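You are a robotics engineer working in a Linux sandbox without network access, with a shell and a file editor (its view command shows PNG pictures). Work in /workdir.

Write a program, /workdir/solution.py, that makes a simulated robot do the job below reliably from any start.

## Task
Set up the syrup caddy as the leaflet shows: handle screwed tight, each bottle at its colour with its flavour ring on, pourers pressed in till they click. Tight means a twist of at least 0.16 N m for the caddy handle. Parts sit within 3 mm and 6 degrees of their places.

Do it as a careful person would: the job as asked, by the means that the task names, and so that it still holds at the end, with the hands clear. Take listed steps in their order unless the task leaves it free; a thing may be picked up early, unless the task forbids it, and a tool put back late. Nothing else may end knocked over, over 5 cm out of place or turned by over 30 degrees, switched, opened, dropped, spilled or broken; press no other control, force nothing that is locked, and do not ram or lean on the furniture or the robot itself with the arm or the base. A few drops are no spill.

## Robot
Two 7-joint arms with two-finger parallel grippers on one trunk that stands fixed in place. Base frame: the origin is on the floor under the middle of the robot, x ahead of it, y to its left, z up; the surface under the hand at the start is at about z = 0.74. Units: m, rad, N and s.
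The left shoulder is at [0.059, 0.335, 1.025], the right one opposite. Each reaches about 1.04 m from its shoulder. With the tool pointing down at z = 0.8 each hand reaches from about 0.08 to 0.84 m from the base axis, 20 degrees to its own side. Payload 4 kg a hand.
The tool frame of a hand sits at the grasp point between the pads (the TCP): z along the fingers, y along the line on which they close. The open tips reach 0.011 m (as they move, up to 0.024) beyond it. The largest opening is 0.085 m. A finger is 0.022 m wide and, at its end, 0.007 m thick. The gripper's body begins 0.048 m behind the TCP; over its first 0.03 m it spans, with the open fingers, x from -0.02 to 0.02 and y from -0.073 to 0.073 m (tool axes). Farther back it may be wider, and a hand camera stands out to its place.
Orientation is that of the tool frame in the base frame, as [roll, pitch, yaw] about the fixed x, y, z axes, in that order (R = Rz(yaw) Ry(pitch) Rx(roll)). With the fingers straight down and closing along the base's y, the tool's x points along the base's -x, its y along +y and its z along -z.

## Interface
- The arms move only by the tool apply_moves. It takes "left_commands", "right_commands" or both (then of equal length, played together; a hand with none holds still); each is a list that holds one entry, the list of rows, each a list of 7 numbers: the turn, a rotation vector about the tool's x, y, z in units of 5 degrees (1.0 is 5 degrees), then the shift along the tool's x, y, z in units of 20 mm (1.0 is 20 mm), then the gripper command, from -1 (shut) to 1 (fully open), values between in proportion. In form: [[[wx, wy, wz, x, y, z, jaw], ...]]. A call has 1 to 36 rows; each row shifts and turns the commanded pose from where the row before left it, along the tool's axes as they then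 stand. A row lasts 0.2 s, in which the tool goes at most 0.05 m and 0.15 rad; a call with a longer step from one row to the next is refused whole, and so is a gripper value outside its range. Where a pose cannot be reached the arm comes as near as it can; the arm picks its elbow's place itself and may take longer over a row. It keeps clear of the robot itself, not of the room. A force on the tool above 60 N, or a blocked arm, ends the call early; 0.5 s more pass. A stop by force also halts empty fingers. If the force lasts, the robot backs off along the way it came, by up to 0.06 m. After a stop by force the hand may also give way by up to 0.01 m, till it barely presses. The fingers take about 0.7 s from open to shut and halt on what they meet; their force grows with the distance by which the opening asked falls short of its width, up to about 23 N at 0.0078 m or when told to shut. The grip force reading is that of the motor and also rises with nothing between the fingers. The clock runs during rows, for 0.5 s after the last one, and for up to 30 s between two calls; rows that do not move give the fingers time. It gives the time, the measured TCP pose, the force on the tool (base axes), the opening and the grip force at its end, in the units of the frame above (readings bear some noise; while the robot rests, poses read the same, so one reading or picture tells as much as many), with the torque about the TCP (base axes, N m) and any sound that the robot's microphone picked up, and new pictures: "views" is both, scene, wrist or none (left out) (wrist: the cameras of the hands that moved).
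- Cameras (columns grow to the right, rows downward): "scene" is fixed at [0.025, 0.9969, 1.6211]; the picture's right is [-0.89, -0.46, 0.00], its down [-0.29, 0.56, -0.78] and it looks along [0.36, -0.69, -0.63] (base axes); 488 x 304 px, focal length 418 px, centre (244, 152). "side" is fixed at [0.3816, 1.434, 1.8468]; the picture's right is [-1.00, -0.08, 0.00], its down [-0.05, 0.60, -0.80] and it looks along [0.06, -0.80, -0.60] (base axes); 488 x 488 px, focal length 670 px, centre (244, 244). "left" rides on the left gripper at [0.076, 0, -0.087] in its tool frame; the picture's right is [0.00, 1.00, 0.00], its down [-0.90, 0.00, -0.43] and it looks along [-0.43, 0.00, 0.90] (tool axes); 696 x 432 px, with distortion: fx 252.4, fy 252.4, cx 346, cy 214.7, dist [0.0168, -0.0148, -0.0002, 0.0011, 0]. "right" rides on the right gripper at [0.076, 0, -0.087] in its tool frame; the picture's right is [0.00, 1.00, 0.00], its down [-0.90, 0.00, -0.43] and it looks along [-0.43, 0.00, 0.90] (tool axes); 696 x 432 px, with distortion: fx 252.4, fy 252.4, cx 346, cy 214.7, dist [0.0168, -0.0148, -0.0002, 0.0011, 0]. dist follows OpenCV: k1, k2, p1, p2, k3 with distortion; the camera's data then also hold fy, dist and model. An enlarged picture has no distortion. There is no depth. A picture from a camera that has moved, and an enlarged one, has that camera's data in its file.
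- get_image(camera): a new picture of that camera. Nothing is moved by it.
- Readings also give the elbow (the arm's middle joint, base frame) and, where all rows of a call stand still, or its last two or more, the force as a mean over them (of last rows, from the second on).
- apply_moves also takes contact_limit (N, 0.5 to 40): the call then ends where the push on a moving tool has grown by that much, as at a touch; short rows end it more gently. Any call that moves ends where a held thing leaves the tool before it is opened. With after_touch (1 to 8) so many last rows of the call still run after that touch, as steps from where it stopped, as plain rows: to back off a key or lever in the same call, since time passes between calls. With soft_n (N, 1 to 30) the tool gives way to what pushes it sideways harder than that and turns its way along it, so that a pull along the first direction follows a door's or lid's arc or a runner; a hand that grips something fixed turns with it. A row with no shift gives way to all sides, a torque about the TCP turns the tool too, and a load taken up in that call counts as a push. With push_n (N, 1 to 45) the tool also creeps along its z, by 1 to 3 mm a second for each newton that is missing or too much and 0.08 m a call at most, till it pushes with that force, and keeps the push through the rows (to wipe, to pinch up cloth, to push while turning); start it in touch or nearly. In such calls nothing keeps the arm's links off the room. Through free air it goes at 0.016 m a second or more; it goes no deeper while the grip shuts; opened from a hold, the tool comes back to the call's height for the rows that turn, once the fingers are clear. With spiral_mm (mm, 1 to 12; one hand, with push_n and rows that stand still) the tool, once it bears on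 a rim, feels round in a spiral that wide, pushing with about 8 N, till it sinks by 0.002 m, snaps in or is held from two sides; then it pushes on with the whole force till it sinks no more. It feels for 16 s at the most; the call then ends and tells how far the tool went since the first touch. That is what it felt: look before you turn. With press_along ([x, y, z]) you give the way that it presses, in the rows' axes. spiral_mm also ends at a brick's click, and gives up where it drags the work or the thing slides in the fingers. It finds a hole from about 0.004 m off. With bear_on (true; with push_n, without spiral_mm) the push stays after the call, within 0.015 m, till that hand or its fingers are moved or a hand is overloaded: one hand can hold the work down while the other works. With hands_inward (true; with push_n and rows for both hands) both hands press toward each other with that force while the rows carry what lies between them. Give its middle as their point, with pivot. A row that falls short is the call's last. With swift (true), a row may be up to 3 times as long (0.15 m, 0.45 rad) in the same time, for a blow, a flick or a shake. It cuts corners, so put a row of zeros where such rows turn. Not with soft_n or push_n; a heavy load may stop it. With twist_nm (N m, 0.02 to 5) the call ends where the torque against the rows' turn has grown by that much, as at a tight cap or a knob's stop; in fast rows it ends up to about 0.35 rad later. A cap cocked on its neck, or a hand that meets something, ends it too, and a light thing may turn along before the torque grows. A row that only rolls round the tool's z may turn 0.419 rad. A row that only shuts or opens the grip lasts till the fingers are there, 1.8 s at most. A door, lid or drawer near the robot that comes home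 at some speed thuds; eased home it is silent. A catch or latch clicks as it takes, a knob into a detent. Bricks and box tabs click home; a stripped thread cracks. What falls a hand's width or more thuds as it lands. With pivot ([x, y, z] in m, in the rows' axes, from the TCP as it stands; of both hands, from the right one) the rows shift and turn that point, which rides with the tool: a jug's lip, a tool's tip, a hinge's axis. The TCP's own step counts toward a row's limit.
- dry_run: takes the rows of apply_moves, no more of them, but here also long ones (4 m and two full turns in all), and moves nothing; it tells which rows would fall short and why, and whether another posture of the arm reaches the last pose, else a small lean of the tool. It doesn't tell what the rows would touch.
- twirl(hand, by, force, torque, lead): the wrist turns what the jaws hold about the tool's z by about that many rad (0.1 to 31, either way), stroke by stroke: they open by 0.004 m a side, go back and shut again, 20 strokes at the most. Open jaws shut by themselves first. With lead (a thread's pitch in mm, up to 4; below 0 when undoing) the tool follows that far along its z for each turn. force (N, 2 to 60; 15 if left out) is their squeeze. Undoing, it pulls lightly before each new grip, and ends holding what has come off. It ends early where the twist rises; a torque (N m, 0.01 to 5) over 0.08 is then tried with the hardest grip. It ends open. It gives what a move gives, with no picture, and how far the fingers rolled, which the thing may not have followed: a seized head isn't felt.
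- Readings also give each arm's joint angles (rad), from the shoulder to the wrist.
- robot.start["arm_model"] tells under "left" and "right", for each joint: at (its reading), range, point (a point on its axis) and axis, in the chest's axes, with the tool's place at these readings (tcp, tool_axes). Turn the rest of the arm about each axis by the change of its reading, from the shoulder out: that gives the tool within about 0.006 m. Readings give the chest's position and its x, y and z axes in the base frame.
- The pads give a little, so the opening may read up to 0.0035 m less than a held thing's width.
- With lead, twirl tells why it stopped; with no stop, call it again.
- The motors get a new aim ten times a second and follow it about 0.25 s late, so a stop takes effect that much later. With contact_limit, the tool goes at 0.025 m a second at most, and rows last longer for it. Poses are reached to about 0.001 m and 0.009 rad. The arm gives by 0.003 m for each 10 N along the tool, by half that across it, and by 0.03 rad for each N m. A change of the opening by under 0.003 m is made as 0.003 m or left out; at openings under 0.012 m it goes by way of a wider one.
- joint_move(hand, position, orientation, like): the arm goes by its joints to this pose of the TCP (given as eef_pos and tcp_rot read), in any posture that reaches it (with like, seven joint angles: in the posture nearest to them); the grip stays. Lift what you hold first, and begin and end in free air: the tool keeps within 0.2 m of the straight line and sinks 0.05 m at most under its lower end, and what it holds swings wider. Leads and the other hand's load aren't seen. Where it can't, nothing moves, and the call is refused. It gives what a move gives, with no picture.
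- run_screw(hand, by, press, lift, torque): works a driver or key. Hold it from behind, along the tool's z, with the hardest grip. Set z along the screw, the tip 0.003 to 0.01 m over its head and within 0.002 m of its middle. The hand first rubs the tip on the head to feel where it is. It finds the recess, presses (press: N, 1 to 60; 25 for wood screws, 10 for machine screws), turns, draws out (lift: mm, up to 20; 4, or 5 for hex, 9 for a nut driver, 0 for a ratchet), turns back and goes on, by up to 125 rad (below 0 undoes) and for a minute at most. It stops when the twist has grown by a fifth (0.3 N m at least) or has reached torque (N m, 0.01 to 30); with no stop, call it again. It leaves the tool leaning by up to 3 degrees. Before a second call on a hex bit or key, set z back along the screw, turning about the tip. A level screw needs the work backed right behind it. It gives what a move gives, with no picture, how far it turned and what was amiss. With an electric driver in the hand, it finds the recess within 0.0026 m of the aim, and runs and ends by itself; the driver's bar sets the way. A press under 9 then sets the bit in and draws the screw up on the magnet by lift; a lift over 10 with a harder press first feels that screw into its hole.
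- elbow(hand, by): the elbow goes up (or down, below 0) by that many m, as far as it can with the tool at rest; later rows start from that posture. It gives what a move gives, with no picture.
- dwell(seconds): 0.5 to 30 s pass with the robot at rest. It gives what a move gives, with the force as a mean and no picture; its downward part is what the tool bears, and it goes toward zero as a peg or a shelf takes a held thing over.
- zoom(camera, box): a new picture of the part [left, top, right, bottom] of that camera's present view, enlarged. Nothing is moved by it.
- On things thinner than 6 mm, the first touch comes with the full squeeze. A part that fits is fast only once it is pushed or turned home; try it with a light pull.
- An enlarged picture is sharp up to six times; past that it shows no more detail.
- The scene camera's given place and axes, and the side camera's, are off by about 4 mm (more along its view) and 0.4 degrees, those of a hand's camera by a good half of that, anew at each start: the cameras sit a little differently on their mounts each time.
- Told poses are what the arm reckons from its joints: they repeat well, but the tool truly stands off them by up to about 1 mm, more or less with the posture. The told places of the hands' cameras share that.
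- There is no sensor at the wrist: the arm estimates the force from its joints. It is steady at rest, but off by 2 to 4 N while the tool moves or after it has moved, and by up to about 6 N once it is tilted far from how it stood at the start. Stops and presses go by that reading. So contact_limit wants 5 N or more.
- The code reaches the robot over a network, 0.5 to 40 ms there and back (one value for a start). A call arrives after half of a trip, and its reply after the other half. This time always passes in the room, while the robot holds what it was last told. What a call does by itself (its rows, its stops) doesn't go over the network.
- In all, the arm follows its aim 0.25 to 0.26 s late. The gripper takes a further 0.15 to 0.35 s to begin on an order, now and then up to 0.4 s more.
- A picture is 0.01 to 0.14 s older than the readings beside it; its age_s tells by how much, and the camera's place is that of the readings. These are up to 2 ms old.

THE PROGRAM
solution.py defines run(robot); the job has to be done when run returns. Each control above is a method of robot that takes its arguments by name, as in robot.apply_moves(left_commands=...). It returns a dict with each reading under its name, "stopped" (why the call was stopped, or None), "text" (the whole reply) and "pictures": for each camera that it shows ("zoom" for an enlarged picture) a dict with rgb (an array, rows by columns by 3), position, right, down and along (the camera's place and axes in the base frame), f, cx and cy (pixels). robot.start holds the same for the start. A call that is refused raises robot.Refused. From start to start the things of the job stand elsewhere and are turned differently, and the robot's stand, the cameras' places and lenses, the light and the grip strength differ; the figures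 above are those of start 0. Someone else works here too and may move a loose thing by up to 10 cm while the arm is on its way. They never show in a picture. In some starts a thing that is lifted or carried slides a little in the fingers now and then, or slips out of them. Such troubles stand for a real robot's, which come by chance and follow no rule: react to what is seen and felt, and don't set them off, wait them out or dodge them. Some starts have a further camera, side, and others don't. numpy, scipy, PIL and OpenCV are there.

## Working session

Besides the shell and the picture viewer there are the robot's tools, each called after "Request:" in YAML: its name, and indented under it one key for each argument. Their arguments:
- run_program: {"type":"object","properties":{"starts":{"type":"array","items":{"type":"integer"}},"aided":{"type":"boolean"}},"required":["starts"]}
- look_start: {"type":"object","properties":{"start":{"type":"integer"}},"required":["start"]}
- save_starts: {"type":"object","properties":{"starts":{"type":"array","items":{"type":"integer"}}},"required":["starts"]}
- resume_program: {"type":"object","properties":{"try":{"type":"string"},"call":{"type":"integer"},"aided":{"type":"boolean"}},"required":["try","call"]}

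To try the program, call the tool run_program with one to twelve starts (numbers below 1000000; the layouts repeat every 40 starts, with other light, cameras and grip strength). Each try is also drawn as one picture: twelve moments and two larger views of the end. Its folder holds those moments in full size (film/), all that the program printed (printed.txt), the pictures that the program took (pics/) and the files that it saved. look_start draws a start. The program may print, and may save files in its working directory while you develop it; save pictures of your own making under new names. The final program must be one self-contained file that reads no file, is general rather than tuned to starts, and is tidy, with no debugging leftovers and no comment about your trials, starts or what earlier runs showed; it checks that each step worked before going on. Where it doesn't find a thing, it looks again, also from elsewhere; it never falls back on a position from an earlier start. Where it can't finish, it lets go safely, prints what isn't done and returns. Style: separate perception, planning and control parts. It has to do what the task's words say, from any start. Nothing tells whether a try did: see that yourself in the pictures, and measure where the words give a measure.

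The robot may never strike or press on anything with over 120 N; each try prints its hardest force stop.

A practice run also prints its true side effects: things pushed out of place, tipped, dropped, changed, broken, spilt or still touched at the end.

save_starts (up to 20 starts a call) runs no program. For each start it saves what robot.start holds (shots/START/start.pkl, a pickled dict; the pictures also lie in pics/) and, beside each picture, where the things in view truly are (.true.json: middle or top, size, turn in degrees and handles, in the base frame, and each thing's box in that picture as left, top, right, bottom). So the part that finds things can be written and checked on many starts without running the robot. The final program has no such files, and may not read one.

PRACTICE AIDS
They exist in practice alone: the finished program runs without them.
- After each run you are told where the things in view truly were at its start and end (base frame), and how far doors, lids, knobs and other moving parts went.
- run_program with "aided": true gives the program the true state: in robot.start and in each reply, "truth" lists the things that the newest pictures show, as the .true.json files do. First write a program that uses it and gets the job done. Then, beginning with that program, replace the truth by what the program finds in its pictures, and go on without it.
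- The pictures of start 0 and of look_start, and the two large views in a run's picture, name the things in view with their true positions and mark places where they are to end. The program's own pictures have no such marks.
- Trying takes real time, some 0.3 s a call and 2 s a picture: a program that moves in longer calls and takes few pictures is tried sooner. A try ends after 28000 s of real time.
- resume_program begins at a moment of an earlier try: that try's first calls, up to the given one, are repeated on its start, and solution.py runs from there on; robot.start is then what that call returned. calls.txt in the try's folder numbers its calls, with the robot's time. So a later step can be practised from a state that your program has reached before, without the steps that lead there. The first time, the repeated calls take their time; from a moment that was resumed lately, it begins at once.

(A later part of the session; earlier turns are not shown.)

Request:
run_program:
  starts: [1,0,2,8,9,11,28,37]
  aided: true

```text
start 1: the program ran to its end; ended at 1235 s after 512 calls; force stops 0; side effects: none; picture: runs/019_start1/film.png
truly, at the start (base frame, m): grape syrup bottle middle [0.747, 0.33, 0.809], turned 9.0 degrees; grape flavour ring middle [0.517, -0.075, 0.747], turned 30.0 degrees; mint syrup bottle middle [0.599, 0.47, 0.809], turned -165.0 degrees; mint flavour ring middle [0.65, -0.268, 0.747], turned -105.0 degrees; lemon syrup bottle middle [0.736, 0.49, 0.809], turned -89.0 degrees; lemon flavour ring middle [0.666, -0.028, 0.758], turned -97.0 degrees; cherry syrup bottle middle [0.535, 0.379, 0.798], turned 116.0 degrees; cherry flavour ring middle [0.594, -0.107, 0.758], turned -173.0 degrees; caddy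 handle middle [0.679, 0.423, 0.831], turned -89.0 degrees; pourer middle [0.76, -0.024, 0.787], turned 66.0 degrees; pourer middle [0.736, -0.091, 0.788], turned -97.0 degrees; pourer middle [0.729, -0.145, 0.788], turned -97.0 degrees; pourer middle [0.765, -0.202, 0.787], turned 53.0 degrees; pourer board middle [0.678, -0.111, 0.754], turned -97.0 degrees; syrup caddy middle [0.63, 0.15, 0.762], turned -90.0 degrees; bottle board middle [0.679, 0.423, 0.752], turned -89.0 degrees
truly, at the end (base frame, m): grape syrup bottle middle [0.637, 0.247, 0.818], turned -1.0 degrees; grape flavour ring middle [0.638, 0.247, 0.85], turned 95.0 degrees; mint syrup bottle middle [0.637, 0.191, 0.818], turned -167.0 degrees; mint flavour ring middle [0.637, 0.191, 0.85], turned -101.0 degrees; lemon syrup bottle middle [0.636, 0.111, 0.818], turned -96.0 degrees; lemon flavour ring middle [0.636, 0.111, 0.85], turned -71.0 degrees; cherry syrup bottle middle [0.637, 0.055, 0.818], turned 116.0 degrees; cherry flavour ring middle [0.637, 0.055, 0.85], turned -153.0 degrees; caddy handle middle [0.637, 0.151, 0.84], turned -89.0 degrees; pourer middle [0.637, 0.247, 0.895], turned -92.0 degrees; pourer middle [0.636, 0.111, 0.895], turned -93.0 degrees; pourer middle [0.637, 0.191, 0.895], turned -91.0 degrees; pourer middle [0.637, 0.055, 0.895], turned -92.0 degrees; bottle board middle [0.679, 0.423, 0.752], turned -89.0 degrees
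The caddy is set up.

start 0: the program ran to its end; ended at 1621 s after 727 calls; force stops 0; side effects: none; picture: runs/019_start0/film.png
truly, at the start (base frame, m): grape syrup bottle middle [0.651, 0.173, 0.762], turned 4.0 degrees; grape flavour ring middle [0.445, -0.107, 0.747], turned 112.0 degrees; mint syrup bottle middle [0.437, 0.458, 0.798], turned 122.0 degrees; mint flavour ring middle [0.545, -0.281, 0.755], turned 24.0 degrees; lemon syrup bottle middle [0.62, 0.437, 0.809], turned -84.0 degrees; lemon flavour ring middle [0.543, -0.072, 0.758], turned 86.0 degrees; cherry syrup bottle middle [0.488, 0.294, 0.809], turned 33.0 degrees; cherry flavour ring middle [0.515, -0.209, 0.758], turned 96.0 degrees; caddy handle middle [0.569, 0.366, 0.831], turned -84.0 degrees; pourer middle [0.684, -0.075, 0.776], turned -61.0 degrees; pourer middle [0.63, -0.141, 0.788], turned -90.0 degrees; pourer middle [0.63, -0.195, 0.788], turned -90.0 degrees; pourer middle [0.664, -0.253, 0.787], turned 171.0 degrees; syrup caddy middle [0.53, 0.1, 0.762], turned -90.0 degrees; pourer board middle [0.575, -0.168, 0.754], turned -90.0 degrees; bottle board middle [0.569, 0.366, 0.752], turned -84.0 degrees
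truly, at the end (base frame, m): grape syrup bottle middle [0.537, 0.197, 0.818], turned 123.0 degrees; grape flavour ring middle [0.537, 0.197, 0.85], turned 168.0 degrees; mint syrup bottle middle [0.538, 0.141, 0.818], turned 90.0 degrees; mint flavour ring middle [0.538, 0.141, 0.85], turned -153.0 degrees; lemon syrup bottle middle [0.537, 0.061, 0.818], turned -90.0 degrees; lemon flavour ring middle [0.537, 0.06, 0.85], turned 117.0 degrees; cherry syrup bottle middle [0.537, 0.005, 0.818], turned -23.0 degrees; cherry flavour ring middle [0.537, 0.005, 0.85], turned 145.0 degrees; caddy handle middle [0.537, 0.101, 0.84], turned -115.0 degrees; pourer middle [0.537, 0.005, 0.895], turned -91.0 degrees; pourer middle [0.538, 0.141, 0.895], turned 60.0 degrees; pourer middle [0.537, 0.061, 0.895], turned -90.0 degrees; pourer middle [0.537, 0.197, 0.895], turned -82.0 degrees; bottle board middle [0.569, 0.366, 0.752], turned -84.0 degrees; pourer board middle [0.577, -0.168, 0.754], turned -90.0 degrees; syrup caddy middle [0.53, 0.101, 0.762], turned -90.0 degrees
mint ring: no way was found to put the mint ring in its place
grape pourer: the hand was held up on its way
cherry pourer: the pourer 3 would not go in
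The caddy is set up.

start 2: the program ran to its end; ended at 1522 s after 651 calls; force stops 0; side effects: none; picture: runs/019_start2/film.png
truly, at the start (base frame, m): grape syrup bottle middle [0.632, 0.206, 0.762], turned 4.0 degrees; grape flavour ring middle [0.505, -0.141, 0.758], turned -88.0 degrees; mint syrup bottle middle [0.377, 0.518, 0.762], turned 52.0 degrees; mint flavour ring middle [0.533, -0.292, 0.753], turned -127.0 degrees; lemon syrup bottle middle [0.602, 0.446, 0.809], turned -84.0 degrees; lemon flavour ring middle [0.553, -0.085, 0.758], turned -88.0 degrees; cherry syrup bottle middle [0.385, 0.277, 0.762], turned 94.0 degrees; cherry flavour ring middle [0.507, -0.195, 0.758], turned -88.0 degrees; caddy handle middle [0.552, 0.374, 0.831], turned -84.0 degrees; pourer middle [0.63, -0.083, 0.788], turned -88.0 degrees; pourer middle [0.756, -0.198, 0.755], turned 106.0 degrees; pourer middle [0.718, -0.229, 0.776], turned 144.0 degrees; pourer middle [0.684, -0.323, 0.776], turned 29.0 degrees; syrup caddy middle [0.53, 0.1, 0.762], turned -90.0 degrees; bottle board middle [0.552, 0.374, 0.752], turned -84.0 degrees; pourer board middle [0.578, -0.166, 0.754], turned -88.0 degrees
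truly, at the end (base frame, m): grape syrup bottle middle [0.536, 0.197, 0.818], turned -100.0 degrees; grape flavour ring middle [0.536, 0.197, 0.85], turned 105.0 degrees; mint syrup bottle middle [0.536, 0.14, 0.818], turned -153.0 degrees; mint flavour ring middle [0.536, 0.14, 0.85], turned -108.0 degrees; lemon syrup bottle middle [0.536, 0.06, 0.818], turned -136.0 degrees; lemon flavour ring middle [0.536, 0.06, 0.85], turned -60.0 degrees; cherry syrup bottle middle [0.537, 0.005, 0.818], turned 33.0 degrees; cherry flavour ring middle [0.537, 0.005, 0.85], turned 55.0 degrees; caddy handle middle [0.537, 0.1, 0.84], turned -84.0 degrees; pourer middle [0.536, 0.14, 0.895], turned -91.0 degrees; pourer middle [0.537, 0.005, 0.895], turned -95.0 degrees; pourer middle [0.536, 0.197, 0.895], turned -89.0 degrees; pourer middle [0.536, 0.06, 0.895], turned -92.0 degrees; bottle board middle [0.552, 0.374, 0.752], turned -84.0 degrees; pourer board middle [0.578, -0.166, 0.754], turned -88.0 degrees; syrup caddy middle [0.53, 0.1, 0.762], turned -90.0 degrees
mint bottle: the mint bottle would not go in
The caddy is set up.

start 8: the program ran to its end; ended at 1344 s after 525 calls; force stops 0; side effects: none; picture: runs/019_start8/film.png
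truly, at the start (base frame, m): grape syrup bottle middle [0.732, 0.216, 0.798], turned 36.0 degrees; grape flavour ring middle [0.576, -0.206, 0.755], turned -94.0 degrees; mint syrup bottle middle [0.581, 0.365, 0.809], turned -19.0 degrees; mint flavour ring middle [0.692, -0.29, 0.758], turned -172.0 degrees; lemon syrup bottle middle [0.705, 0.411, 0.809], turned -89.0 degrees; lemon flavour ring middle [0.682, -0.166, 0.758], turned 92.0 degrees; cherry syrup bottle middle [0.524, 0.195, 0.798], turned -14.0 degrees; cherry flavour ring middle [0.585, -0.275, 0.756], turned 110.0 degrees; caddy handle middle [0.648, 0.345, 0.831], turned -89.0 degrees; pourer middle [0.817, -0.13, 0.761], turned -143.0 degrees; pourer middle [0.738, -0.193, 0.788], turned -84.0 degrees; pourer middle [0.812, -0.239, 0.776], turned -37.0 degrees; pourer middle [0.787, -0.33, 0.776], turned -149.0 degrees; pourer board middle [0.686, -0.226, 0.754], turned -84.0 degrees; syrup caddy middle [0.63, 0.05, 0.762], turned -90.0 degrees; bottle board middle [0.648, 0.345, 0.752], turned -89.0 degrees
truly, at the end (base frame, m): grape syrup bottle middle [0.638, 0.145, 0.818], turned 32.0 degrees; grape flavour ring middle [0.638, 0.145, 0.85], turned -44.0 degrees; mint syrup bottle middle [0.637, 0.091, 0.818], turned -90.0 degrees; mint flavour ring middle [0.637, 0.091, 0.85], turned 135.0 degrees; lemon syrup bottle middle [0.637, 0.01, 0.818], turned -96.0 degrees; lemon flavour ring middle [0.637, 0.01, 0.85], turned 76.0 degrees; cherry syrup bottle middle [0.637, -0.046, 0.818], turned 32.0 degrees; cherry flavour ring middle [0.637, -0.046, 0.85], turned 30.0 degrees; caddy handle middle [0.637, 0.05, 0.84], turned -93.0 degrees; pourer middle [0.637, -0.046, 0.895], turned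 -43.0 degrees; pourer middle [0.637, 0.091, 0.895], turned -90.0 degrees; pourer middle [0.638, 0.145, 0.895], turned -88.0 degrees; pourer middle [0.637, 0.01, 0.895], turned -98.0 degrees; bottle board middle [0.648, 0.345, 0.752], turned -89.0 degrees; cocktail napkin middle [0.455, 0.698, 0.755], its own corners [[0.432, 0.72, 0.744], [0.421, 0.82, 0.741], [0.444, 0.636, 0.773], [0.537, 0.652, 0.74]], 32% lying open
cherry pourer: the arm did not arrive: stopped (right hand): the held thing left the tool; the commanded pose is now the measured one
The caddy is set up.

start 9: the program ran to its end; ended at 1136 s after 489 calls; force stops 0; side effects: none; picture: runs/019_start9/film.png
truly, at the start (base frame, m): grape syrup bottle middle [0.725, 0.246, 0.775], turned 54.0 degrees; grape flavour ring middle [0.532, -0.196, 0.758], turned -89.0 degrees; mint syrup bottle middle [0.574, 0.5, 0.762], turned -11.0 degrees; mint flavour ring middle [0.598, -0.383, 0.747], turned 1.0 degrees; lemon syrup bottle middle [0.629, 0.372, 0.809], turned -101.0 degrees; lemon flavour ring middle [0.58, -0.141, 0.758], turned -89.0 degrees; cherry syrup bottle middle [0.468, 0.245, 0.809], turned 130.0 degrees; cherry flavour ring middle [0.533, -0.25, 0.758], turned -89.0 degrees; caddy handle middle [0.56, 0.318, 0.831], turned -101.0 degrees; pourer middle [0.672, -0.097, 0.776], turned 171.0 degrees; pourer middle [0.659, -0.194, 0.788], turned -89.0 degrees; pourer middle [0.662, -0.272, 0.787], turned -142.0 degrees; pourer middle [0.717, -0.311, 0.776], turned 170.0 degrees; syrup caddy middle [0.53, 0.05, 0.762], turned -90.0 degrees; pourer board middle [0.604, -0.222, 0.754], turned -89.0 degrees; bottle board middle [0.56, 0.318, 0.752], turned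 -101.0 degrees
truly, at the end (base frame, m): grape syrup bottle middle [0.537, 0.147, 0.818], turned 21.0 degrees; grape flavour ring middle [0.537, 0.147, 0.85], turned -119.0 degrees; mint syrup bottle middle [0.537, 0.09, 0.818], turned -158.0 degrees; mint flavour ring middle [0.537, 0.09, 0.85], turned 9.0 degrees; lemon syrup bottle middle [0.536, 0.011, 0.818], turned -94.0 degrees; lemon flavour ring middle [0.536, 0.011, 0.85], turned -57.0 degrees; cherry syrup bottle middle [0.536, -0.045, 0.818], turned 144.0 degrees; cherry flavour ring middle [0.536, -0.045, 0.85], turned -84.0 degrees; caddy handle middle [0.537, 0.05, 0.84], turned -99.0 degrees; pourer middle [0.537, 0.147, 0.895], turned -88.0 degrees; pourer middle [0.537, 0.09, 0.895], turned -90.0 degrees; pourer middle [0.536, 0.011, 0.895], turned -90.0 degrees; pourer middle [0.536, -0.045, 0.895], turned -89.0 degrees; bottle board middle [0.56, 0.318, 0.752], turned -101.0 degrees; pourer board middle [0.604, -0.222, 0.754], turned -89.0 degrees; cocktail napkin middle [0.355, 0.698, 0.755], its own corners [[0.332, 0.72, 0.744], [0.321, 0.82, 0.741], [0.344, 0.636, 0.773], [0.437, 0.652, 0.74]], 32% lying open
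grape bottle: joint_move was refused: it found no way there; nothing moved
The caddy is set up.

start 11: the program ran to its end; ended at 1535 s after 659 calls; force stops 0; side effects: none; picture: runs/019_start11/film.png
truly, at the start (base frame, m): grape syrup bottle middle [0.691, 0.033, 0.762], turned -175.0 degrees; grape flavour ring middle [0.553, -0.291, 0.758], turned -90.0 degrees; mint syrup bottle middle [0.607, 0.387, 0.762], turned 180.0 degrees; mint flavour ring middle [0.598, -0.462, 0.747], turned -147.0 degrees; lemon syrup bottle middle [0.685, 0.274, 0.809], turned -89.0 degrees; lemon flavour ring middle [0.573, -0.227, 0.758], turned -30.0 degrees; cherry syrup bottle middle [0.453, 0.153, 0.798], turned -46.0 degrees; cherry flavour ring middle [0.532, -0.382, 0.758], turned 121.0 degrees; caddy handle middle [0.628, 0.207, 0.831], turned -89.0 degrees; pourer middle [0.723, -0.232, 0.787], turned 79.0 degrees; pourer middle [0.788, -0.252, 0.754], turned -59.0 degrees; pourer middle [0.751, -0.31, 0.75], turned -100.0 degrees; pourer middle [0.739, -0.403, 0.776], turned 78.0 degrees; bottle board middle [0.628, 0.207, 0.752], turned -89.0 degrees; syrup caddy middle [0.58, -0.05, 0.762], turned -90.0 degrees; pourer board middle [0.625, -0.318, 0.754], turned -90.0 degrees
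truly, at the end (base frame, m): grape syrup bottle middle [0.587, 0.047, 0.818], turned -78.0 degrees; grape flavour ring middle [0.586, 0.047, 0.85], turned -112.0 degrees; mint syrup bottle middle [0.587, -0.009, 0.818], turned 54.0 degrees; mint flavour ring middle [0.587, -0.009, 0.85], turned -105.0 degrees; lemon syrup bottle middle [0.587, -0.09, 0.818], turned -92.0 degrees; lemon flavour ring middle [0.587, -0.09, 0.85], turned -48.0 degrees; cherry syrup bottle middle [0.586, -0.145, 0.818], turned -147.0 degrees; cherry flavour ring middle [0.586, -0.146, 0.85], turned 73.0 degrees; caddy handle middle [0.587, -0.049, 0.84], turned -97.0 degrees; pourer middle [0.587, -0.009, 0.895], turned -90.0 degrees; pourer middle [0.586, -0.145, 0.895], turned -91.0 degrees; pourer middle [0.587, 0.047, 0.895], turned -88.0 degrees; pourer middle [0.587, -0.09, 0.895], turned -90.0 degrees; cocktail napkin middle [0.405, 0.598, 0.755], its own corners [[0.382, 0.62, 0.744], [0.371, 0.72, 0.741], [0.394, 0.536, 0.773], [0.487, 0.552, 0.74]], 32% lying open; pourer board middle [0.625, -0.318, 0.754], turned -90.0 degrees; checked tea towel middle [0.567, 0.599, 0.759], its own corners [[0.654, 0.565, 0.75], [0.58, 0.641, 0.741], [0.474, 0.682, 0.741], [0.584, 0.534, 0.782]], 20% lying open
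cherry pourer: no way was found to put the pourer 1 in its place
cherry pourer: no free way was found for the arm
cherry pourer: no way was found to put the pourer 1 in its place
The caddy is set up.

start 28: the program ran to its end; ended at 1301 s after 565 calls; force stops 0; side effects: none; picture: runs/019_start28/film.png
truly, at the start (base frame, m): grape syrup bottle middle [0.722, 0.273, 0.809], turned 144.0 degrees; grape flavour ring middle [0.539, -0.149, 0.747], turned -59.0 degrees; mint syrup bottle middle [0.61, 0.523, 0.798], turned 103.0 degrees; mint flavour ring middle [0.638, -0.307, 0.747], turned 90.0 degrees; lemon syrup bottle middle [0.733, 0.434, 0.809], turned -90.0 degrees; lemon flavour ring middle [0.663, -0.069, 0.758], turned -67.0 degrees; cherry syrup bottle middle [0.515, 0.349, 0.798], turned 157.0 degrees; cherry flavour ring middle [0.603, -0.195, 0.758], turned -90.0 degrees; caddy handle middle [0.675, 0.368, 0.831], turned -90.0 degrees; pourer middle [0.819, -0.075, 0.755], turned 89.0 degrees; pourer middle [0.73, -0.141, 0.788], turned -90.0 degrees; pourer middle [0.835, -0.162, 0.755], turned 101.0 degrees; pourer middle [0.765, -0.255, 0.787], turned -49.0 degrees; syrup caddy middle [0.63, 0.1, 0.762], turned -90.0 degrees; pourer board middle [0.675, -0.168, 0.754], turned -90.0 degrees; bottle board middle [0.675, 0.368, 0.752], turned -90.0 degrees
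truly, at the end (base frame, m): grape syrup bottle middle [0.638, 0.195, 0.818], turned 39.0 degrees; grape flavour ring middle [0.638, 0.195, 0.85], turned -96.0 degrees; mint syrup bottle middle [0.638, 0.14, 0.818], turned 41.0 degrees; mint flavour ring middle [0.638, 0.14, 0.85], turned 86.0 degrees; lemon syrup bottle middle [0.637, 0.06, 0.818], turned -156.0 degrees; lemon flavour ring middle [0.637, 0.06, 0.85], turned -44.0 degrees; cherry syrup bottle middle [0.638, 0.004, 0.818], turned 14.0 degrees; cherry flavour ring middle [0.638, 0.003, 0.85], turned 104.0 degrees; caddy handle middle [0.637, 0.1, 0.84], turned -85.0 degrees; pourer middle [0.638, 0.195, 0.895], turned -84.0 degrees; pourer middle [0.638, 0.14, 0.895], turned -94.0 degrees; pourer middle [0.638, 0.004, 0.895], turned -89.0 degrees; pourer middle [0.637, 0.06, 0.895], turned -88.0 degrees; bottle board middle [0.675, 0.368, 0.752], turned -90.0 degrees
The caddy is set up.

start 37: the program ran to its end; ended at 1978 s after 925 calls; force stops 0; side effects: none; picture: runs/019_start37/film.png
truly, at the start (base frame, m): grape syrup bottle middle [0.624, 0.247, 0.809], turned -76.0 degrees; grape flavour ring middle [0.53, -0.169, 0.754], turned -99.0 degrees; mint syrup bottle middle [0.421, 0.357, 0.762], turned 94.0 degrees; mint flavour ring middle [0.599, -0.277, 0.758], turned -9.0 degrees; lemon syrup bottle middle [0.654, 0.381, 0.809], turned -88.0 degrees; lemon flavour ring middle [0.619, -0.144, 0.758], turned -88.0 degrees; cherry syrup bottle middle [0.556, 0.258, 0.809], turned -180.0 degrees; cherry flavour ring middle [0.498, -0.251, 0.747], turned -86.0 degrees; caddy handle middle [0.598, 0.313, 0.831], turned -88.0 degrees; pourer middle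 [0.673, -0.143, 0.787], turned -72.0 degrees; pourer middle [0.733, -0.186, 0.787], turned -25.0 degrees; pourer middle [0.807, -0.245, 0.755], turned 94.0 degrees; pourer middle [0.654, -0.375, 0.776], turned -39.0 degrees; syrup caddy middle [0.58, 0.05, 0.762], turned -90.0 degrees; pourer board middle [0.643, -0.224, 0.754], turned -88.0 degrees; bottle board middle [0.598, 0.313, 0.752], turned -88.0 degrees
truly, at the end (base frame, m): grape syrup bottle middle [0.587, 0.147, 0.818], turned -84.0 degrees; grape flavour ring middle [0.587, 0.147, 0.85], turned -69.0 degrees; mint syrup bottle middle [0.587, 0.091, 0.818], turned 7.0 degrees; mint flavour ring middle [0.587, 0.091, 0.85], turned -16.0 degrees; lemon syrup bottle middle [0.586, 0.01, 0.818], turned -131.0 degrees; lemon flavour ring middle [0.586, 0.01, 0.85], turned 45.0 degrees; cherry syrup bottle middle [0.586, -0.046, 0.818], turned -121.0 degrees; cherry flavour ring middle [0.586, -0.046, 0.85], turned -4.0 degrees; caddy handle middle [0.587, 0.051, 0.84], turned -93.0 degrees; pourer middle [0.586, 0.01, 0.895], turned -91.0 degrees; pourer middle [0.587, 0.147, 0.895], turned -89.0 degrees; pourer middle [0.586, -0.046, 0.895], turned -125.0 degrees; pourer middle [0.587, 0.091, 0.895], turned -91.0 degrees; bottle board middle [0.598, 0.313, 0.752], turned -88.0 degrees; cocktail napkin middle [0.405, 0.698, 0.755], its own corners [[0.382, 0.72, 0.744], [0.371, 0.82, 0.741], [0.394, 0.636, 0.773], [0.487, 0.652, 0.74]], 32% lying open; pourer board middle [0.643, -0.224, 0.754], turned -88.0 degrees
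mint bottle: the mint bottle would not go in
mint pourer: the fingers missed the pourer 4
mint pourer: the fingers missed the pourer 4
mint pourer: the fingers missed the pourer 4
mint pourer: the hand was held up on its way
cherry pourer: the fingers missed the pourer 1
cherry pourer: the hand was held up on its way
The caddy is set up.
```

```bash
cd /workdir; grep -H "START\|END" runs/019*/log.txt; sed -n '1p;10p;30p;60p;90p' tmp/mon.txt; sort -k2 -n tmp/mon.txt | tail -1; awk '/=== pourer mint/{p=1} p' runs/019_start0/log.txt | cut -c1-230 | grep -v "followed caddy" | head -120
```

```text
runs/019_start0/log.txt:   0.0 #0    START 04:00:33
runs/019_start0/log.txt:1620.5 #727  END MB 234 cpu 114 wall 2033
runs/019_start1/log.txt:   0.0 #0    START 04:01:08
runs/019_start1/log.txt:1235.0 #510  END MB 234 cpu 95 wall 1474
runs/019_start11/log.txt:   0.0 #0    START 04:00:35
runs/019_start11/log.txt:1535.0 #658  END MB 245 cpu 113 wall 1831
runs/019_start2/log.txt:   0.0 #0    START 04:00:35
runs/019_start2/log.txt:1521.5 #651  END MB 231 cpu 112 wall 1851
runs/019_start28/log.txt:   0.0 #0    START 04:01:14
runs/019_start28/log.txt:1301.4 #565  END MB 231 cpu 98 wall 1526
runs/019_start37/log.txt:   0.0 #0    START 04:01:06
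runs/019_start37/log.txt:1978.0 #923  END MB 231 cpu 135 wall 2370
runs/019_start8/log.txt:   0.0 #0    START 04:01:09
runs/019_start8/log.txt:1344.0 #525  END MB 235 cpu 95 wall 1504
runs/019_start9/log.txt:   0.0 #0    START 04:00:35
runs/019_start9/log.txt:1136.4 #485  END MB 231 cpu 86 wall 1286
03:59:02 332 3652 1 0.13
04:03:33 1723 2261 33 10.62
04:13:33 1687 2297 33 0.36
04:28:34 1032 2951 17 0.39
04:19:34 1752 2232 33 0.75
 878.6 #363  > _advance =================== pourer mint
 886.4 #367   = _close_look pourer 1 pourer/bla m0.90 [ 0.6306 -0.1402  0.7877] t0 h-19 ERR[ 0.6  0.8 -0.3] t0 y0 (1.2s)
 886.4 #367   = transfer right h0.022 at [ 0.631 -0.14   0.795] lean 0 cam-0.0 out [0.    0.    0.075] -> caddy [0.537 0.141 0.86 ] 
 886.4 #367   > pick pourer 1
 892.4 #369    = route 2 legs 
 896.1 #372    = followed pourer/bla m0.67 [ 0.6318 -0.1456  0.7877] t0 h-19 ERR[ 1.8 -4.6 -0.3] t0 y0 d[ 1.3 -5.4  0. ] 
 901.4 #375    . apply r {'contact_limit': 7} [ 0.6315 -0.1452  0.7949] F [-0.2, -1.2, -0.1] Tz 0.08 w 0.0422 0.1 
 905.1 #378    = fit_held pourer/bla m0.29 [ 0.6316 -0.1454  0.863 ] t0 h-19 ERR[-1.4 -3.4  0. ] t0 y0 d[ 0.1 -0.2 -0.3] 0.2deg 
 905.1 #378   > put 
 905.1 #378    = placing right h0.022 at [0.537 0.141 0.903] lean 0 cam-0.0 out [0.008 0.008 0.056] 
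 905.1 #378    = route 3 legs 
 911.6 #382    = fit_held pourer/bla m0.32 [0.5455 0.1505 0.9511] t0 h0 ERR[-0.5 -2.5 -0.9] t0 y19 d[0.3 0.2 0.4] 0.1deg 
 914.4 #384    . apply r {'contact_limit': 9} [0.5387 0.1374 0.936 ] F [-1.0, -1.2, -1.7] Tz -0.25 w 0.03 22.6 
 914.4 #385    = fit_held pourer/bla m0.57 [0.5391 0.1351 0.9263] t27 h-93 ERR[ 0.1 -5.9 -2.7] t0 y19 d[13.8  0.2 -1.7] 27.1deg 
 914.4 #386    = placing right h0.022 at [0.54  0.132 0.904] lean 27 cam-0.5 out [0.008 0.008 0.056] 
 916.2 #387    = route 2 legs 
 925.2 #390    = fit_held pourer/bla m0.42 [0.547  0.1474 0.9519] t0 h-170 ERR[-1.   6.4 -0.1] t27 y210 d[ 0.2 -0.1  0.1] 0.1deg 
 927.5 #392    . apply r {'contact_limit': 9} [0.538  0.1319 0.9353] F [-0.1, -1.4, -2.4] Tz -0.12 w 0.03 23.0 
 927.5 #393    = fit_held pourer/bla m0.53 [0.5371 0.1379 0.9274] t0 h-170 ERR[-0.9  5.9 -0.6] t27 y210 d[ 0.2 -0.1 -0. ] 0.1deg 
 929.0 #395    . apply r {'contact_limit': 7} [0.5362 0.1355 0.9277] F [0.5, -1.9, -3.4] Tz 0.09 w 0.03 22.8 
 931.4 #396    . apply r {'contact_limit': 7} [0.5359 0.1354 0.9183] F [0.1, -2.2, -1.8] Tz -0.13 w 0.03 23.2 stopped in row 9 (right hand): touch
 933.0 #397    . apply r {'contact_limit': 7} [0.5361 0.1355 0.9183] F [0.3, -2.6, -1.8] Tz -0.19 w 0.03 22.9 stopped in row 5 (right hand): touch
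 933.0 #397    = _lower 14.0 mm 
 950.1 #398    . apply r {'push_n': 9, 'spiral_mm': 4} [0.5357 0.1359 0.9141] F [1.5, -5.7, 4.6] Tz -0.17 w 0.03 22.6 the right tool went since the first touch: [-0.0003, 0.0008, -0.0038]
 951.5 #399    . apply r {'contact_limit': 7} [0.5366 0.1358 0.9139] F [2.0, -2.1, -1.9] Tz 0.02 w 0.03 23.0 stopped in row 5 (right hand): touch
 951.5 #399    = _lower 9.6 mm 
 959.6 #400   . apply r {'contact_limit': 26} [0.5394 0.1357 0.911 ] F [-0.4, -4.4, -0.1] Tz 0.07 w 0.03 22.4 stopped in row 36 (right hand): touch
 962.4 #402  > _advance =================== pourer mint
 977.6 #407   = refound pourer/bla m0.46 [0.5379 0.1334 0.9026] t6 h-0 ERR[-2.1  7.4 -1.4] t26 y212 
 982.0 #409   = refound pourer/bla m0.38 [0.5396 0.1308 0.9026] t8 h-0 ERR[-0.4  4.8 -1.4] t26 y212 
 982.0 #409   = _close_look pourer 1 pourer/bla m0.38 [0.5396 0.1308 0.9026] t8 h-0 ERR[-0.4  4.8 -1.4] t26 y212 (2.0s)
 982.0 #409   > look_round [0.5347 0.1015 0.7714]
 991.9 #413    = followed board/woo m0.43 [0.5702 0.3676 0.7393] t0 h6 d[1.4 1.8 0. ] 
 991.9 #413    = followed board/woo m0.84 [ 0.5811 -0.1709  0.7403] t0 h-0 d[ 6.  -1.8  0.1] 
1000.1 #417   = refound pourer/bla m0.47 [0.5402 0.1317 0.9064] t2 h0 ERR[0.2 5.7 2.4] t26 y212 
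1004.4 #419   = refound pourer/bla m0.47 [0.5404 0.1315 0.9097] t2 h-1 ERR[0.4 5.5 5.7] t26 y212 (1.0s)
1004.4 #419   = _close_look pourer 1 pourer/bla m0.44 [0.5403 0.1314 0.9101] t2 h61 ERR[0.3 5.4 6.1] t26 y212 (3.0s)
1004.4 #419   = transfer left h0.022 at [0.539 0.135 0.917] lean 10 cam+0.2 out [0.    0.    0.076] -> caddy [0.54  0.14  0.861] (2.0s)
1004.4 #419   > pick pourer 1
1017.7 #423    = followed pourer/bla m0.55 [0.5398 0.1309 0.9101] t2 h64 ERR[-0.2  4.9  6.1] t26 y212 d[-0.5 -0.5 -0. ] 
1021.5 #424    . apply l {'contact_limit': 7} [0.5381 0.1348 0.9156] F [0.8, 1.3, -0.4] Tz 0.04 w 0.0422 0.0 
1022.2 #425    . apply l {'contact_limit': 7} [0.5383 0.1337 0.9171] F [1.1, 2.4, -1.1] Tz 0.17 w 0.0422 0.1 
1026.0 #428    = fit_held pourer/bla m0.79 [0.5408 0.1289 0.9797] t20 h-58 ERR[ 0.8  2.9 -0.3] t26 y213 d[-10.7  -0.7   1.9] 19.8deg 
1026.0 #428   > put 
1026.0 #428    = placing left h0.022 at [0.546 0.149 0.906] lean 30 cam+0.5 out [0.008 0.008 0.056] 
1026.0 #428    = route 2 legs 
1032.0 #431    = fit_held pourer/bla m0.79 [0.5483 0.1496 0.9528] t1 h-0 ERR[ 3.3  1.6 -1.2] t10 y149 d[-0.9  0.5 -0.3] 0.4deg 
1034.4 #433    . apply l {'contact_limit': 9} [0.5431 0.1499 0.9374] F [3.3, 0.5, -1.7] Tz 0.13 w 0.0296 23.1 
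1034.4 #434    = fit_held pourer/bla m0.81 [0.5369 0.1421 0.9277] t0 h0 ERR[ 2.9  1.1 -1.3] t9 y149 d[-0.1  0.5 -0.2] 0.4deg 
1036.1 #436    . apply l {'contact_limit': 7} [0.5439 0.1497 0.9298] F [3.7, 0.4, -1.1] Tz 0.06 w 0.0296 22.9 
1038.4 #437    . apply l {'contact_limit': 7} [0.5442 0.1498 0.9198] F [2.6, 0.1, 1.0] Tz -0.04 w 0.0296 22.8 stopped in row 9 (left hand): touch
1039.6 #438    . apply l {'contact_limit': 7} [0.5439 0.1498 0.9198] F [2.6, 0.4, 1.6] Tz -0.03 w 0.0296 23.1 stopped in row 3 (left hand): touch
1039.6 #438    = _lower 13.6 mm 
1046.1 #439    . apply l {'push_n': 9, 'spiral_mm': 4} [0.5425 0.1467 0.9111] F [2.4, 1.5, 0.4] Tz 0.07 w 0.0296 23.1 the left tool went since the first touch: [-0.0018, -0.003, -0.0087] | stopped in row 5 (left hand): it sank and
1047.5 #440    . apply l {'contact_limit': 7} [0.5428 0.147  0.9108] F [1.7, 1.4, -0.6] Tz 0.12 w 0.0296 22.7 stopped in row 4 (left hand): touch
1047.5 #440    = _lower 4.6 mm 
1055.0 #441   . apply l {'contact_limit': 26} [0.545  0.1484 0.9018] F [0.2, 1.7, -0.8] Tz 0.4 w 0.0296 23.1 heard: snap | stopped in row 35 (left hand): touch
1057.4 #444   = followed pourer/bla m0.83 [0.5389 0.1415 0.8963] t0 h-1 ERR[0.9 1.5 1.3] t0 y150 d[ 1.4 -0.4 -0.2] 
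1057.4 #444   = _shows_seated True 
1057.4 #444  > _advance =================== pourer lemon
1058.5 #445   = route 3 legs 
1069.9 #451   = _close_look pourer 2 pourer/bla m0.85 [ 0.6313 -0.1956  0.7875] t0 h-1 ERR[ 0.3 -0.6 -0.5] t0 y0 (1.1s)
1069.9 #451   = transfer right h0.022 at [ 0.631 -0.196  0.794] lean 0 cam-0.0 out [0.    0.    0.075] -> caddy [0.538 0.062 0.86 ] 
1069.9 #451   > pick pourer 2
1071.5 #452    = route 2 legs 
1079.6 #456    = followed pourer/bla m0.69 [ 0.6335 -0.1998  0.7875] t0 h2 ERR[ 2.5 -4.8 -0.5] t0 y0 d[ 2.1 -4.1  0. ] 
1084.2 #458    . apply r {'contact_limit': 7} [ 0.633  -0.2004  0.7946] F [-2.0, -0.6, -1.8] Tz -0.14 w 0.0414 0.1 
1088.2 #461    = fit_held pourer/bla m0.30 [ 0.6327 -0.1997  0.8623] t0 h2 ERR[-0.3 -4.7 -0.7] t0 y0 d[-0.  -0.3  0.4] 0.3deg 
1088.2 #461   > put 
1088.2 #461    = placing right h0.022 at [0.538 0.062 0.904] lean 0 cam+0.0 out [-0.008 -0.008  0.056] 
1090.9 #463    = fit_held pourer/bla m0.35 [0.5291 0.0535 0.9535] t0 h0 ERR[-0.9 -4.5  0.5] t0 y-2 d[ 0.4 -0.3 -0.5] 0.4deg 
1093.3 #465    . apply r {'contact_limit': 9} [0.5397 0.0583 0.9337] F [-0.3, -1.4, -1.2] Tz 0.02 w 0.0296 22.6 
1093.3 #466    = fit_held pourer/bla m0.35 [0.5394 0.0586 0.9268] t0 h-0 ERR[ 0.4 -4.4 -0.2] t0 y-3 d[-0.2 -0.  -0.1] 0.1deg 
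1094.9 #468    . apply r {'contact_limit': 7} [0.5401 0.0572 0.928 ] F [-0.8, -2.4, -1.9] Tz 0.0 w 0.03 22.5 
1095.6 #469    . apply r {'contact_limit': 7} [0.5388 0.058  0.9282] F [-0.6, -2.2, -2.2] Tz 0.07 w 0.03 22.6 
1096.3 #470    . apply r {'contact_limit': 7} [0.5388 0.0579 0.9263] F [0.0, -2.0, -1.9] Tz 0.09 w 0.03 23.2 
1097.1 #471    . apply r {'contact_limit': 7} [0.5399 0.0573 0.9262] F [-0.2, -1.1, -1.6] Tz -0.1 w 0.03 22.8 
1099.2 #472    . apply r {'contact_limit': 7} [0.5401 0.0585 0.919 ] F [-0.5, -1.8, 0.0] Tz 0.07 w 0.03 22.9 stopped in row 8 (right hand): touch
1100.7 #473    . apply r {'contact_limit': 7} [0.54   0.0585 0.919 ] F [-1.1, -1.9, 0.1] Tz 0.06 w 0.03 22.9 stopped in row 5 (right hand): touch
1100.7 #473    = _lower 15.0 mm 
1108.7 #474    . apply r {'push_n': 9, 'spiral_mm': 4} [0.5369 0.0555 0.903 ] F [-0.2, -0.4, -0.4] Tz 0.02 w 0.03 23.2 the right tool went since the first touch: [-0.003, -0.0027, -0.0158] | stopped in row 5 (right hand): it sank 
1110.2 #475    . apply r {'contact_limit': 7} [0.5372 0.0559 0.903 ] F [-0.7, 0.0, 0.0] Tz 0.02 w 0.03 22.6 stopped in row 4 (right hand): touch
1110.2 #475    = _lower -1.0 mm 
1117.3 #476   . apply r {'contact_limit': 26} [0.5389 0.0569 0.9016] F [-0.8, -0.4, -0.4] Tz 0.0 w 0.03 22.8 heard: snap | stopped in row 33 (right hand): touch
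1119.8 #479   = followed pourer/bla m0.64 [0.5387 0.0557 0.8971] t0 h-1 ERR[ 1.7 -4.3  2.1] t0 y-3 d[-0.3 -2.4  0. ] 
1119.8 #479   = _shows_seated False 
1119.8 #479  > _advance =================== pourer lemon
1130.9 #484   = _close_look pourer 2 pourer/bla m0.92 [0.538  0.0608 0.898 ] t0 h-7 ERR[1.  0.8 3. ] t0 y-3 (1.5s)
1130.9 #484   > _finish_pourer pourer 2 6.8
1130.9 #484    = twisting left h0.022 at [0.538 0.061 0.905] lean 0 cam+0.0 out [0.   0.   0.07] by 7 
1139.4 #488    = followed pourer/bla m0.87 [0.5371 0.0613 0.8979] t0 h2 ERR[0.1 1.3 2.9] t0 y-3 d[-0.9  0.6 -0.1] 
1141.7 #489    . apply l {'contact_limit': 9} [0.5385 0.0617 0.9354] F [-1.1, -1.2, -0.6] Tz 0.09 w 0.0414 0.1 
1141.7 #490    = followed pourer/bla m0.80 [0.5372 0.0609 0.8978] t0 h5 ERR[0.2 0.9 2.8] t0 y-3 d[ 0.1 -0.4 -0.1] 
1144.3 #492    . apply l {'contact_limit': 7} [0.5376 0.0606 0.9054] F [1.2, 1.3, -0.6] Tz 0.13 w 0.0414 0.0 
1149.3 #496  > _advance =================== pourer lemon
1165.8 #501   = _close_look pourer 2 pourer/bla m0.93 [0.5371 0.0602 0.8954] t0 h4 ERR[0.1 0.2 0.4] t0 y4 (1.5s)
1165.8 #501   > _finish_pourer pourer 2 -4.4
1165.8 #501    = twisting left h0.022 at [0.537 0.06  0.902] lean 0 cam+0.0 out [0.   0.   0.07] by -4 
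1179.2 #504    = followed pourer/bla m0.89 [0.5373 0.0617 0.8954] t0 h6 ERR[0.3 1.7 0.4] t0 y4 d[0.2 1.5 0. ] 
1181.6 #505    . apply l {'contact_limit': 9} [0.5374 0.0602 0.9321] F [0.2, 0.7, -0.2] Tz 0.01 w 0.0414 0.1 
1181.6 #506    = followed pourer/bla m0.86 [0.5375 0.0617 0.8953] t0 h7 ERR[0.5 1.7 0.3] t0 y4 d[ 0.2  0.  -0.1] 
1184.9 #509    . apply l {'contact_limit': 7} [0.537  0.0616 0.9028] F [0.3, -1.5, -0.7] Tz 0.06 w 0.0414 0.1 
1189.4 #513  > _advance =================== pourer lemon
1206.0 #518   = _close_look pourer 2 pourer/bla m0.93 [0.5376 0.0607 0.8954] t0 h-0 ERR[0.6 0.7 0.4] t0 y0 (1.4s)
1206.0 #518  > _advance =================== pourer grape
1227.5 #522   = _close_look pourer 4 pourer/bla m0.91 [ 0.6656 -0.2525  0.7874] t0 h-96 ERR[-0.4  0.5  0.4] t0 y261 
1227.5 #522   = transfer right h0.022 at [ 0.662 -0.253  0.794] lean 10 cam+0.2 out [0.    0.    0.075] -> caddy [0.539 0.194 0.861] 
1227.5 #522   > pick pourer 4
1229.2 #523    = route 2 legs 
1249.1 #527    = followed pourer/bla m0.55 [ 0.6632 -0.2561  0.7874] t0 h-93 ERR[-2.8 -3.1  0.4] t0 y261 d[-2.4 -3.6  0. ] 
1254.4 #530    . apply r {'contact_limit': 7} [ 0.66   -0.2559  0.7932] F [0.0, -0.6, -1.5] Tz -0.18 w 0.0414 0.0 
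1255.1 #531    . apply r {'contact_limit': 7} [ 0.66   -0.2559  0.7937] F [-0.1, -0.5, -1.6] Tz -0.18 w 0.0414 0.1 
1258.8 #534    = fit_held pourer/bla m0.34 [ 0.6631 -0.2559  0.8627] t0 h-94 ERR[-2.9 -0.9  0.7] t0 y260 d[-0.2 -0.  -0.3] 0.1deg 
1258.8 #534   > put 
1258.8 #534    = placing right h0.022 at [0.54  0.191 0.904] lean 10 cam+0.2 out [0.    0.    0.039] 
1258.8 #534    = route 2 legs 
1265.6 #537    = fit_held pourer/bla m0.32 [0.5399 0.1924 0.9355] t16 h-84 ERR[ 0.9 -5.6  0.5] t0 y-6 d[7.7 0.2 0.5] 15.2deg 
1267.2 #539    . apply r {'contact_limit': 9} [0.5401 0.1901 0.9357] F [-1.6, -1.4, -0.9] Tz -0.04 w 0.0293 23.2 
1267.2 #540    = fit_held pourer/bla m0.36 [0.5401 0.1912 0.9288] t13 h-85 ERR[ 1.1 -5.8  0.8] t0 y-6 d[ 6.8  0.1 -0.2] 13.6deg 
1269.6 #542    . apply r {'contact_limit': 7} [0.5389 0.1911 0.9305] F [-0.9, -0.5, -2.6] Tz -0.16 w 0.0293 23.7 right hand out of reach, approached as far as the arm can: row 3 (row 3: joint 4 at its end (1 is at the shoulder); s
```

```bash
cd /workdir; for s in 0 1 2 8 9 11 28 37; do echo "== $s $(grep calibrate runs/019_start$s/log.txt | sed 's/.*calibrate//' | tr '\n' ' ')"; done; grep -h calibrate runs/018*/log.txt; grep -h "fit_held\|placing\|TROUBLE\|_lower\|= transfer" runs/019_start0/log.txt | cut -c1-170 | sed -n '20,60p'; ls runs/019_start0/pics | head -8
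```

```text
== 0  [ 0.5  1.6 -0.2]   [0.2 1.1 0.5]  
== 1  [-0.6  0.9  3.5]   [-0.9 -1.   0.4]  
== 2  [ 1.  -0.7 -0.9]   [-1.7  0.2  4.2]  
== 8  [-0.4  1.5  2.5]   [3.3 1.  2.9]  
== 9  [-0.  -0.9  0.3]   [-0.2  0.6  0.6]  
== 11  [0.3 1.2 1.3]   [ 0.3 -0.8  1.7]  
== 28  [ 2.5 -0.2  0.3]   [-2.1 -2.4  2.4]  
== 37  [-2.8 -0.4  5.2]   [ 0.2  2.4 -0.5]  
   1.4 #2    = calibrate [-0.6  0.9  3.5] 
   2.3 #4    = calibrate [-1.  -1.   0.5] 
   1.4 #2    = calibrate [-2.4  1.7  2.3] 
   2.2 #4    = calibrate [-2.3 -0.8  2.9] 
   1.3 #2    = calibrate [2.  1.1 1.7] 
   2.3 #4    = calibrate [-1.   2.1  4.6] 
 534.9 #155    = fit_held bottle/gra m0.74 [0.6538 0.1692 0.8116] t92 h-85 ERR[ 2.8 -3.8  2.6] t90 y96 d[ 3.2  1.2 -2.8] 2.1deg 
 534.9 #155    = placing right h0.104 at [0.528 0.197 0.874] lean 42 cam-0.7 out [0.008 0.008 0.063] 
 546.1 #160    = fit_held bottle/gra m0.84 [0.5459 0.2061 0.8818] t1 h0 ERR[-0.1  0.1  4.8] t3 y216 d[-0.6 -0.7  0.8] 0.6deg 
 548.3 #163    = fit_held bottle/gra m0.77 [0.5367 0.1952 0.8565] t0 h0 ERR[-0.3  0.2  4.5] t2 y216 d[ 0.1 -0.6 -0.1] 0.2deg 
 555.0 #170    = _lower 27.3 mm 
 561.8 #172    = _lower 4.6 mm 
 594.6 #186   = transfer left h0.104 at [0.489 0.293 0.868] lean 0 cam+0.0 out [0.    0.    0.045] -> caddy [0.537 0.001 0.761] 
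 612.9 #195    = fit_held bottle/che m0.81 [0.49   0.2964 0.8454] t0 h-1 ERR[ 1.   2.4 -0.6] t0 y123 d[ 0.3 -0.6  0.7] 0.1deg 
 612.9 #195    = placing left h0.104 at [0.538 0.002 0.879] lean 0 cam+0.0 out [-0.008 -0.008  0.063] 
 617.7 #198    = fit_held bottle/che m0.80 [ 0.5289 -0.0062  0.8816] t0 h-60 ERR[ 1.9  0.8 -0.4] t0 y64 d[0.4 1.  0. ] 0.2deg 
 619.9 #201    = fit_held bottle/che m0.79 [0.537  0.0039 0.8582] t0 h-59 ERR[ 2.   0.9 -0.8] t0 y65 d[-0.2 -0.5 -0.4] 0.1deg 
 626.5 #205    = _lower -1.5 mm 
 643.7 #213   = transfer right h0.009 at [ 0.545 -0.286  0.773] lean 15 cam+0.3 out [0.    0.    0.039] -> caddy [0.537 0.141 0.844] 
 664.7 #222    = fit_held ring/min m0.53 [ 0.5472 -0.2871  0.7943] t22 h-88 ERR[ 0.2 -6.1  0.3] t24 y115 d[-1.4  0.5 -0.3] 3.5deg 
 664.7 #222    = placing right h0.009 at [0.536 0.143 0.869] lean 7 cam-0.1 out [-0.015  0.015  0.065] 
 671.6 #225    = fit_held ring/min m0.53 [0.5216 0.1559 0.9171] t0 h-90 ERR[ 2.6 -5.1  3.1] t3 y133 d[ 0.2  0.  -0.3] 0.1deg 
 673.8 #228    = fit_held ring/min m0.57 [0.5404 0.1372 0.8986] t0 h-90 ERR[ 2.4 -4.8  2.6] t3 y133 d[-0.2  0.4 -0.5] 0.2deg 
 681.2 #234    = _lower 24.3 mm 
 699.7 #236    = _lower 22.6 mm 
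 700.8 #238    = fit_held ring/min m0.56 [0.539  0.136  0.8995] t36 h107 ERR[ 3.  -7.   2.5] t22 y137 d[-7.  -0.3 -0.8] 35.8deg 
 700.8 #239    = placing NONE 
 700.8 #239    !! TROUBLE in put no way was found to put the mint ring in its place
 703.6 #240    = placing NONE 
 703.6 #240    = placing NONE 
 703.6 #240    = placing NONE 
 703.6 #240    = placing NONE 
 703.6 #240    = placing NONE 
 703.6 #240    = placing NONE 
 719.0 #248   = transfer left h0.009 at [0.534 0.151 0.894] lean 30 cam+0.5 out [0.    0.    0.048] -> caddy [0.539 0.136 0.844] 
 735.4 #259    = fit_held ring/min m0.82 [0.5366 0.1439 0.9131] t32 h111 ERR[-0.4  1.9 -1.9] t32 y134 d[-2.4 -0.5  5.2] 1.8deg 
 735.4 #259    = placing left h0.009 at [0.54  0.139 0.875] lean 2 cam-0.0 out [0.    0.021 0.065] 
 747.9 #263    = fit_held ring/min m0.78 [0.5392 0.1586 0.9165] t0 h-90 ERR[-0.8 -1.4 -1.5] t1 y-62 d[1.1 0.2 0.7] 0.4deg 
 749.9 #266    = fit_held ring/min m0.79 [0.5361 0.1401 0.8994] t0 h-90 ERR[-0.9 -0.9 -0.6] t1 y-62 d[ 0.  -0.2 -0.1] 0.2deg 
 757.9 #271    = _lower -1.9 mm 
 777.7 #280   = transfer left h0.009 at [ 0.543 -0.072  0.777] lean 0 cam+0.0 out [-0.002 -0.002  0.042] -> caddy [0.536 0.06  0.844] 
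 792.9 #293    = fit_held ring/lem m0.79 [ 0.545  -0.0711  0.7924] t0 h-2 ERR[ 1.   1.9 -0.6] t0 y176 d[-0.6 -0.4  1.3] 0.3deg 
 792.9 #293    = placing left h0.009 at [0.536 0.06  0.871] lean 0 cam+0.0 out [ 0.    -0.021  0.065] 
 797.5 #297    = fit_held ring/lem m0.78 [0.5364 0.0388 0.9165] t0 h30 ERR[ 0.4  1.8 -0.5] t0 y207 d[-0.4 -0.4 -0. ] 0.2deg 
 799.6 #300    = fit_held ring/lem m0.78 [0.5379 0.0621 0.8994] t0 h30 ERR[ 0.9  2.1 -0.6] t0 y207 d[ 0.1  0.1 -0.1] 0.1deg 
 806.3 #303    = _lower -1.5 mm 
 816.0 #311   = transfer left h0.009 at [ 0.446 -0.107  0.766] lean 0 cam+0.0 out [0.    0.    0.035] -> caddy [0.537 0.198 0.844] 
000_left.json
000_left.png
000_right.json
000_right.png
000_scene.json
000_scene.png
000_side.json
000_side.png
```

```bash
cd /workdir; ls runs/019_start0/pics | sed -n 9,16p; head -6 runs/019_start0/calls.txt | cut -c1-200; cat runs/019_start0/pics/002*.json 2>/dev/null | head -c 900; cat tmp/show.py; cat tmp/mont.py
```

```text
002_zoom.json
002_zoom.png
004_zoom.json
004_zoom.png
008_zoom.json
008_zoom.png
010_zoom.json
010_zoom.png
1 1.3 s apply_moves
2 1.3 s zoom
3 2.1 s apply_moves
4 2.2 s zoom
5 8.0 s joint_move
6 9.3 s joint_move
{"position": [0.4395, 0.174, 1.1079], "right": [-0.0005, 1.0, 0.0001], "down": [0.9033, 0.0004, 0.4289], "along": [0.4289, 0.0003, -0.9033], "f": 549.1, "cx": 340.3, "cy": -31.9, "age_s": 0.026}exec(open('/workdir/dev/pv.py').read())
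run=sys.argv[1]; ims=[]; lab=[]
for n in sys.argv[3:]:
    raw=n.endswith('r'); n=n.rstrip('r')
    fs=sorted(glob.glob(f'/workdir/runs/{run}/fits/{int(n):03d}_*.pkl')); L=[load(f) for f in fs]
    for i,v in enumerate(L[0][0]):
        img=draw(v,[])
        for V,T,A,_ in L if not raw else []:
            if T: img=draw(v,[(T[1].model,T[1].pose)],A,img)
        ims.append(img); lab.append(n)
c=int(sys.argv[2]); mont(ims,'/workdir/tmp/m.png',c,696 if c<3 else 520,labels=lab)
import sys,cv2,numpy as np
def mont(ims,out,cols=3,w=520,labels=None):
    t=[]
    for i,im in enumerate(ims):
        im=cv2.resize(im,(w,int(w*432/696)),interpolation=cv2.INTER_AREA) if im.shape[1]!=w or im.shape[0]!=int(w*432/696) else im.copy()
        if labels: cv2.putText(im,str(labels[i]),(4,14),0,0.45,(0,0,0),3); cv2.putText(im,str(labels[i]),(4,14),0,0.45,(255,255,255),1)
        t.append(im)
    while len(t)%cols: t.append(t[0]*0)
    cv2.imwrite(out,np.vstack([np.hstack(t[i:i+cols]) for i in range(0,len(t),cols)]))
if __name__=='__main__':
    fs=sys.argv[3:]
    mont([cv2.imread(f) for f in fs],sys.argv[1],int(sys.argv[2]),labels=[f.split('/')[-1] for f in fs])
```

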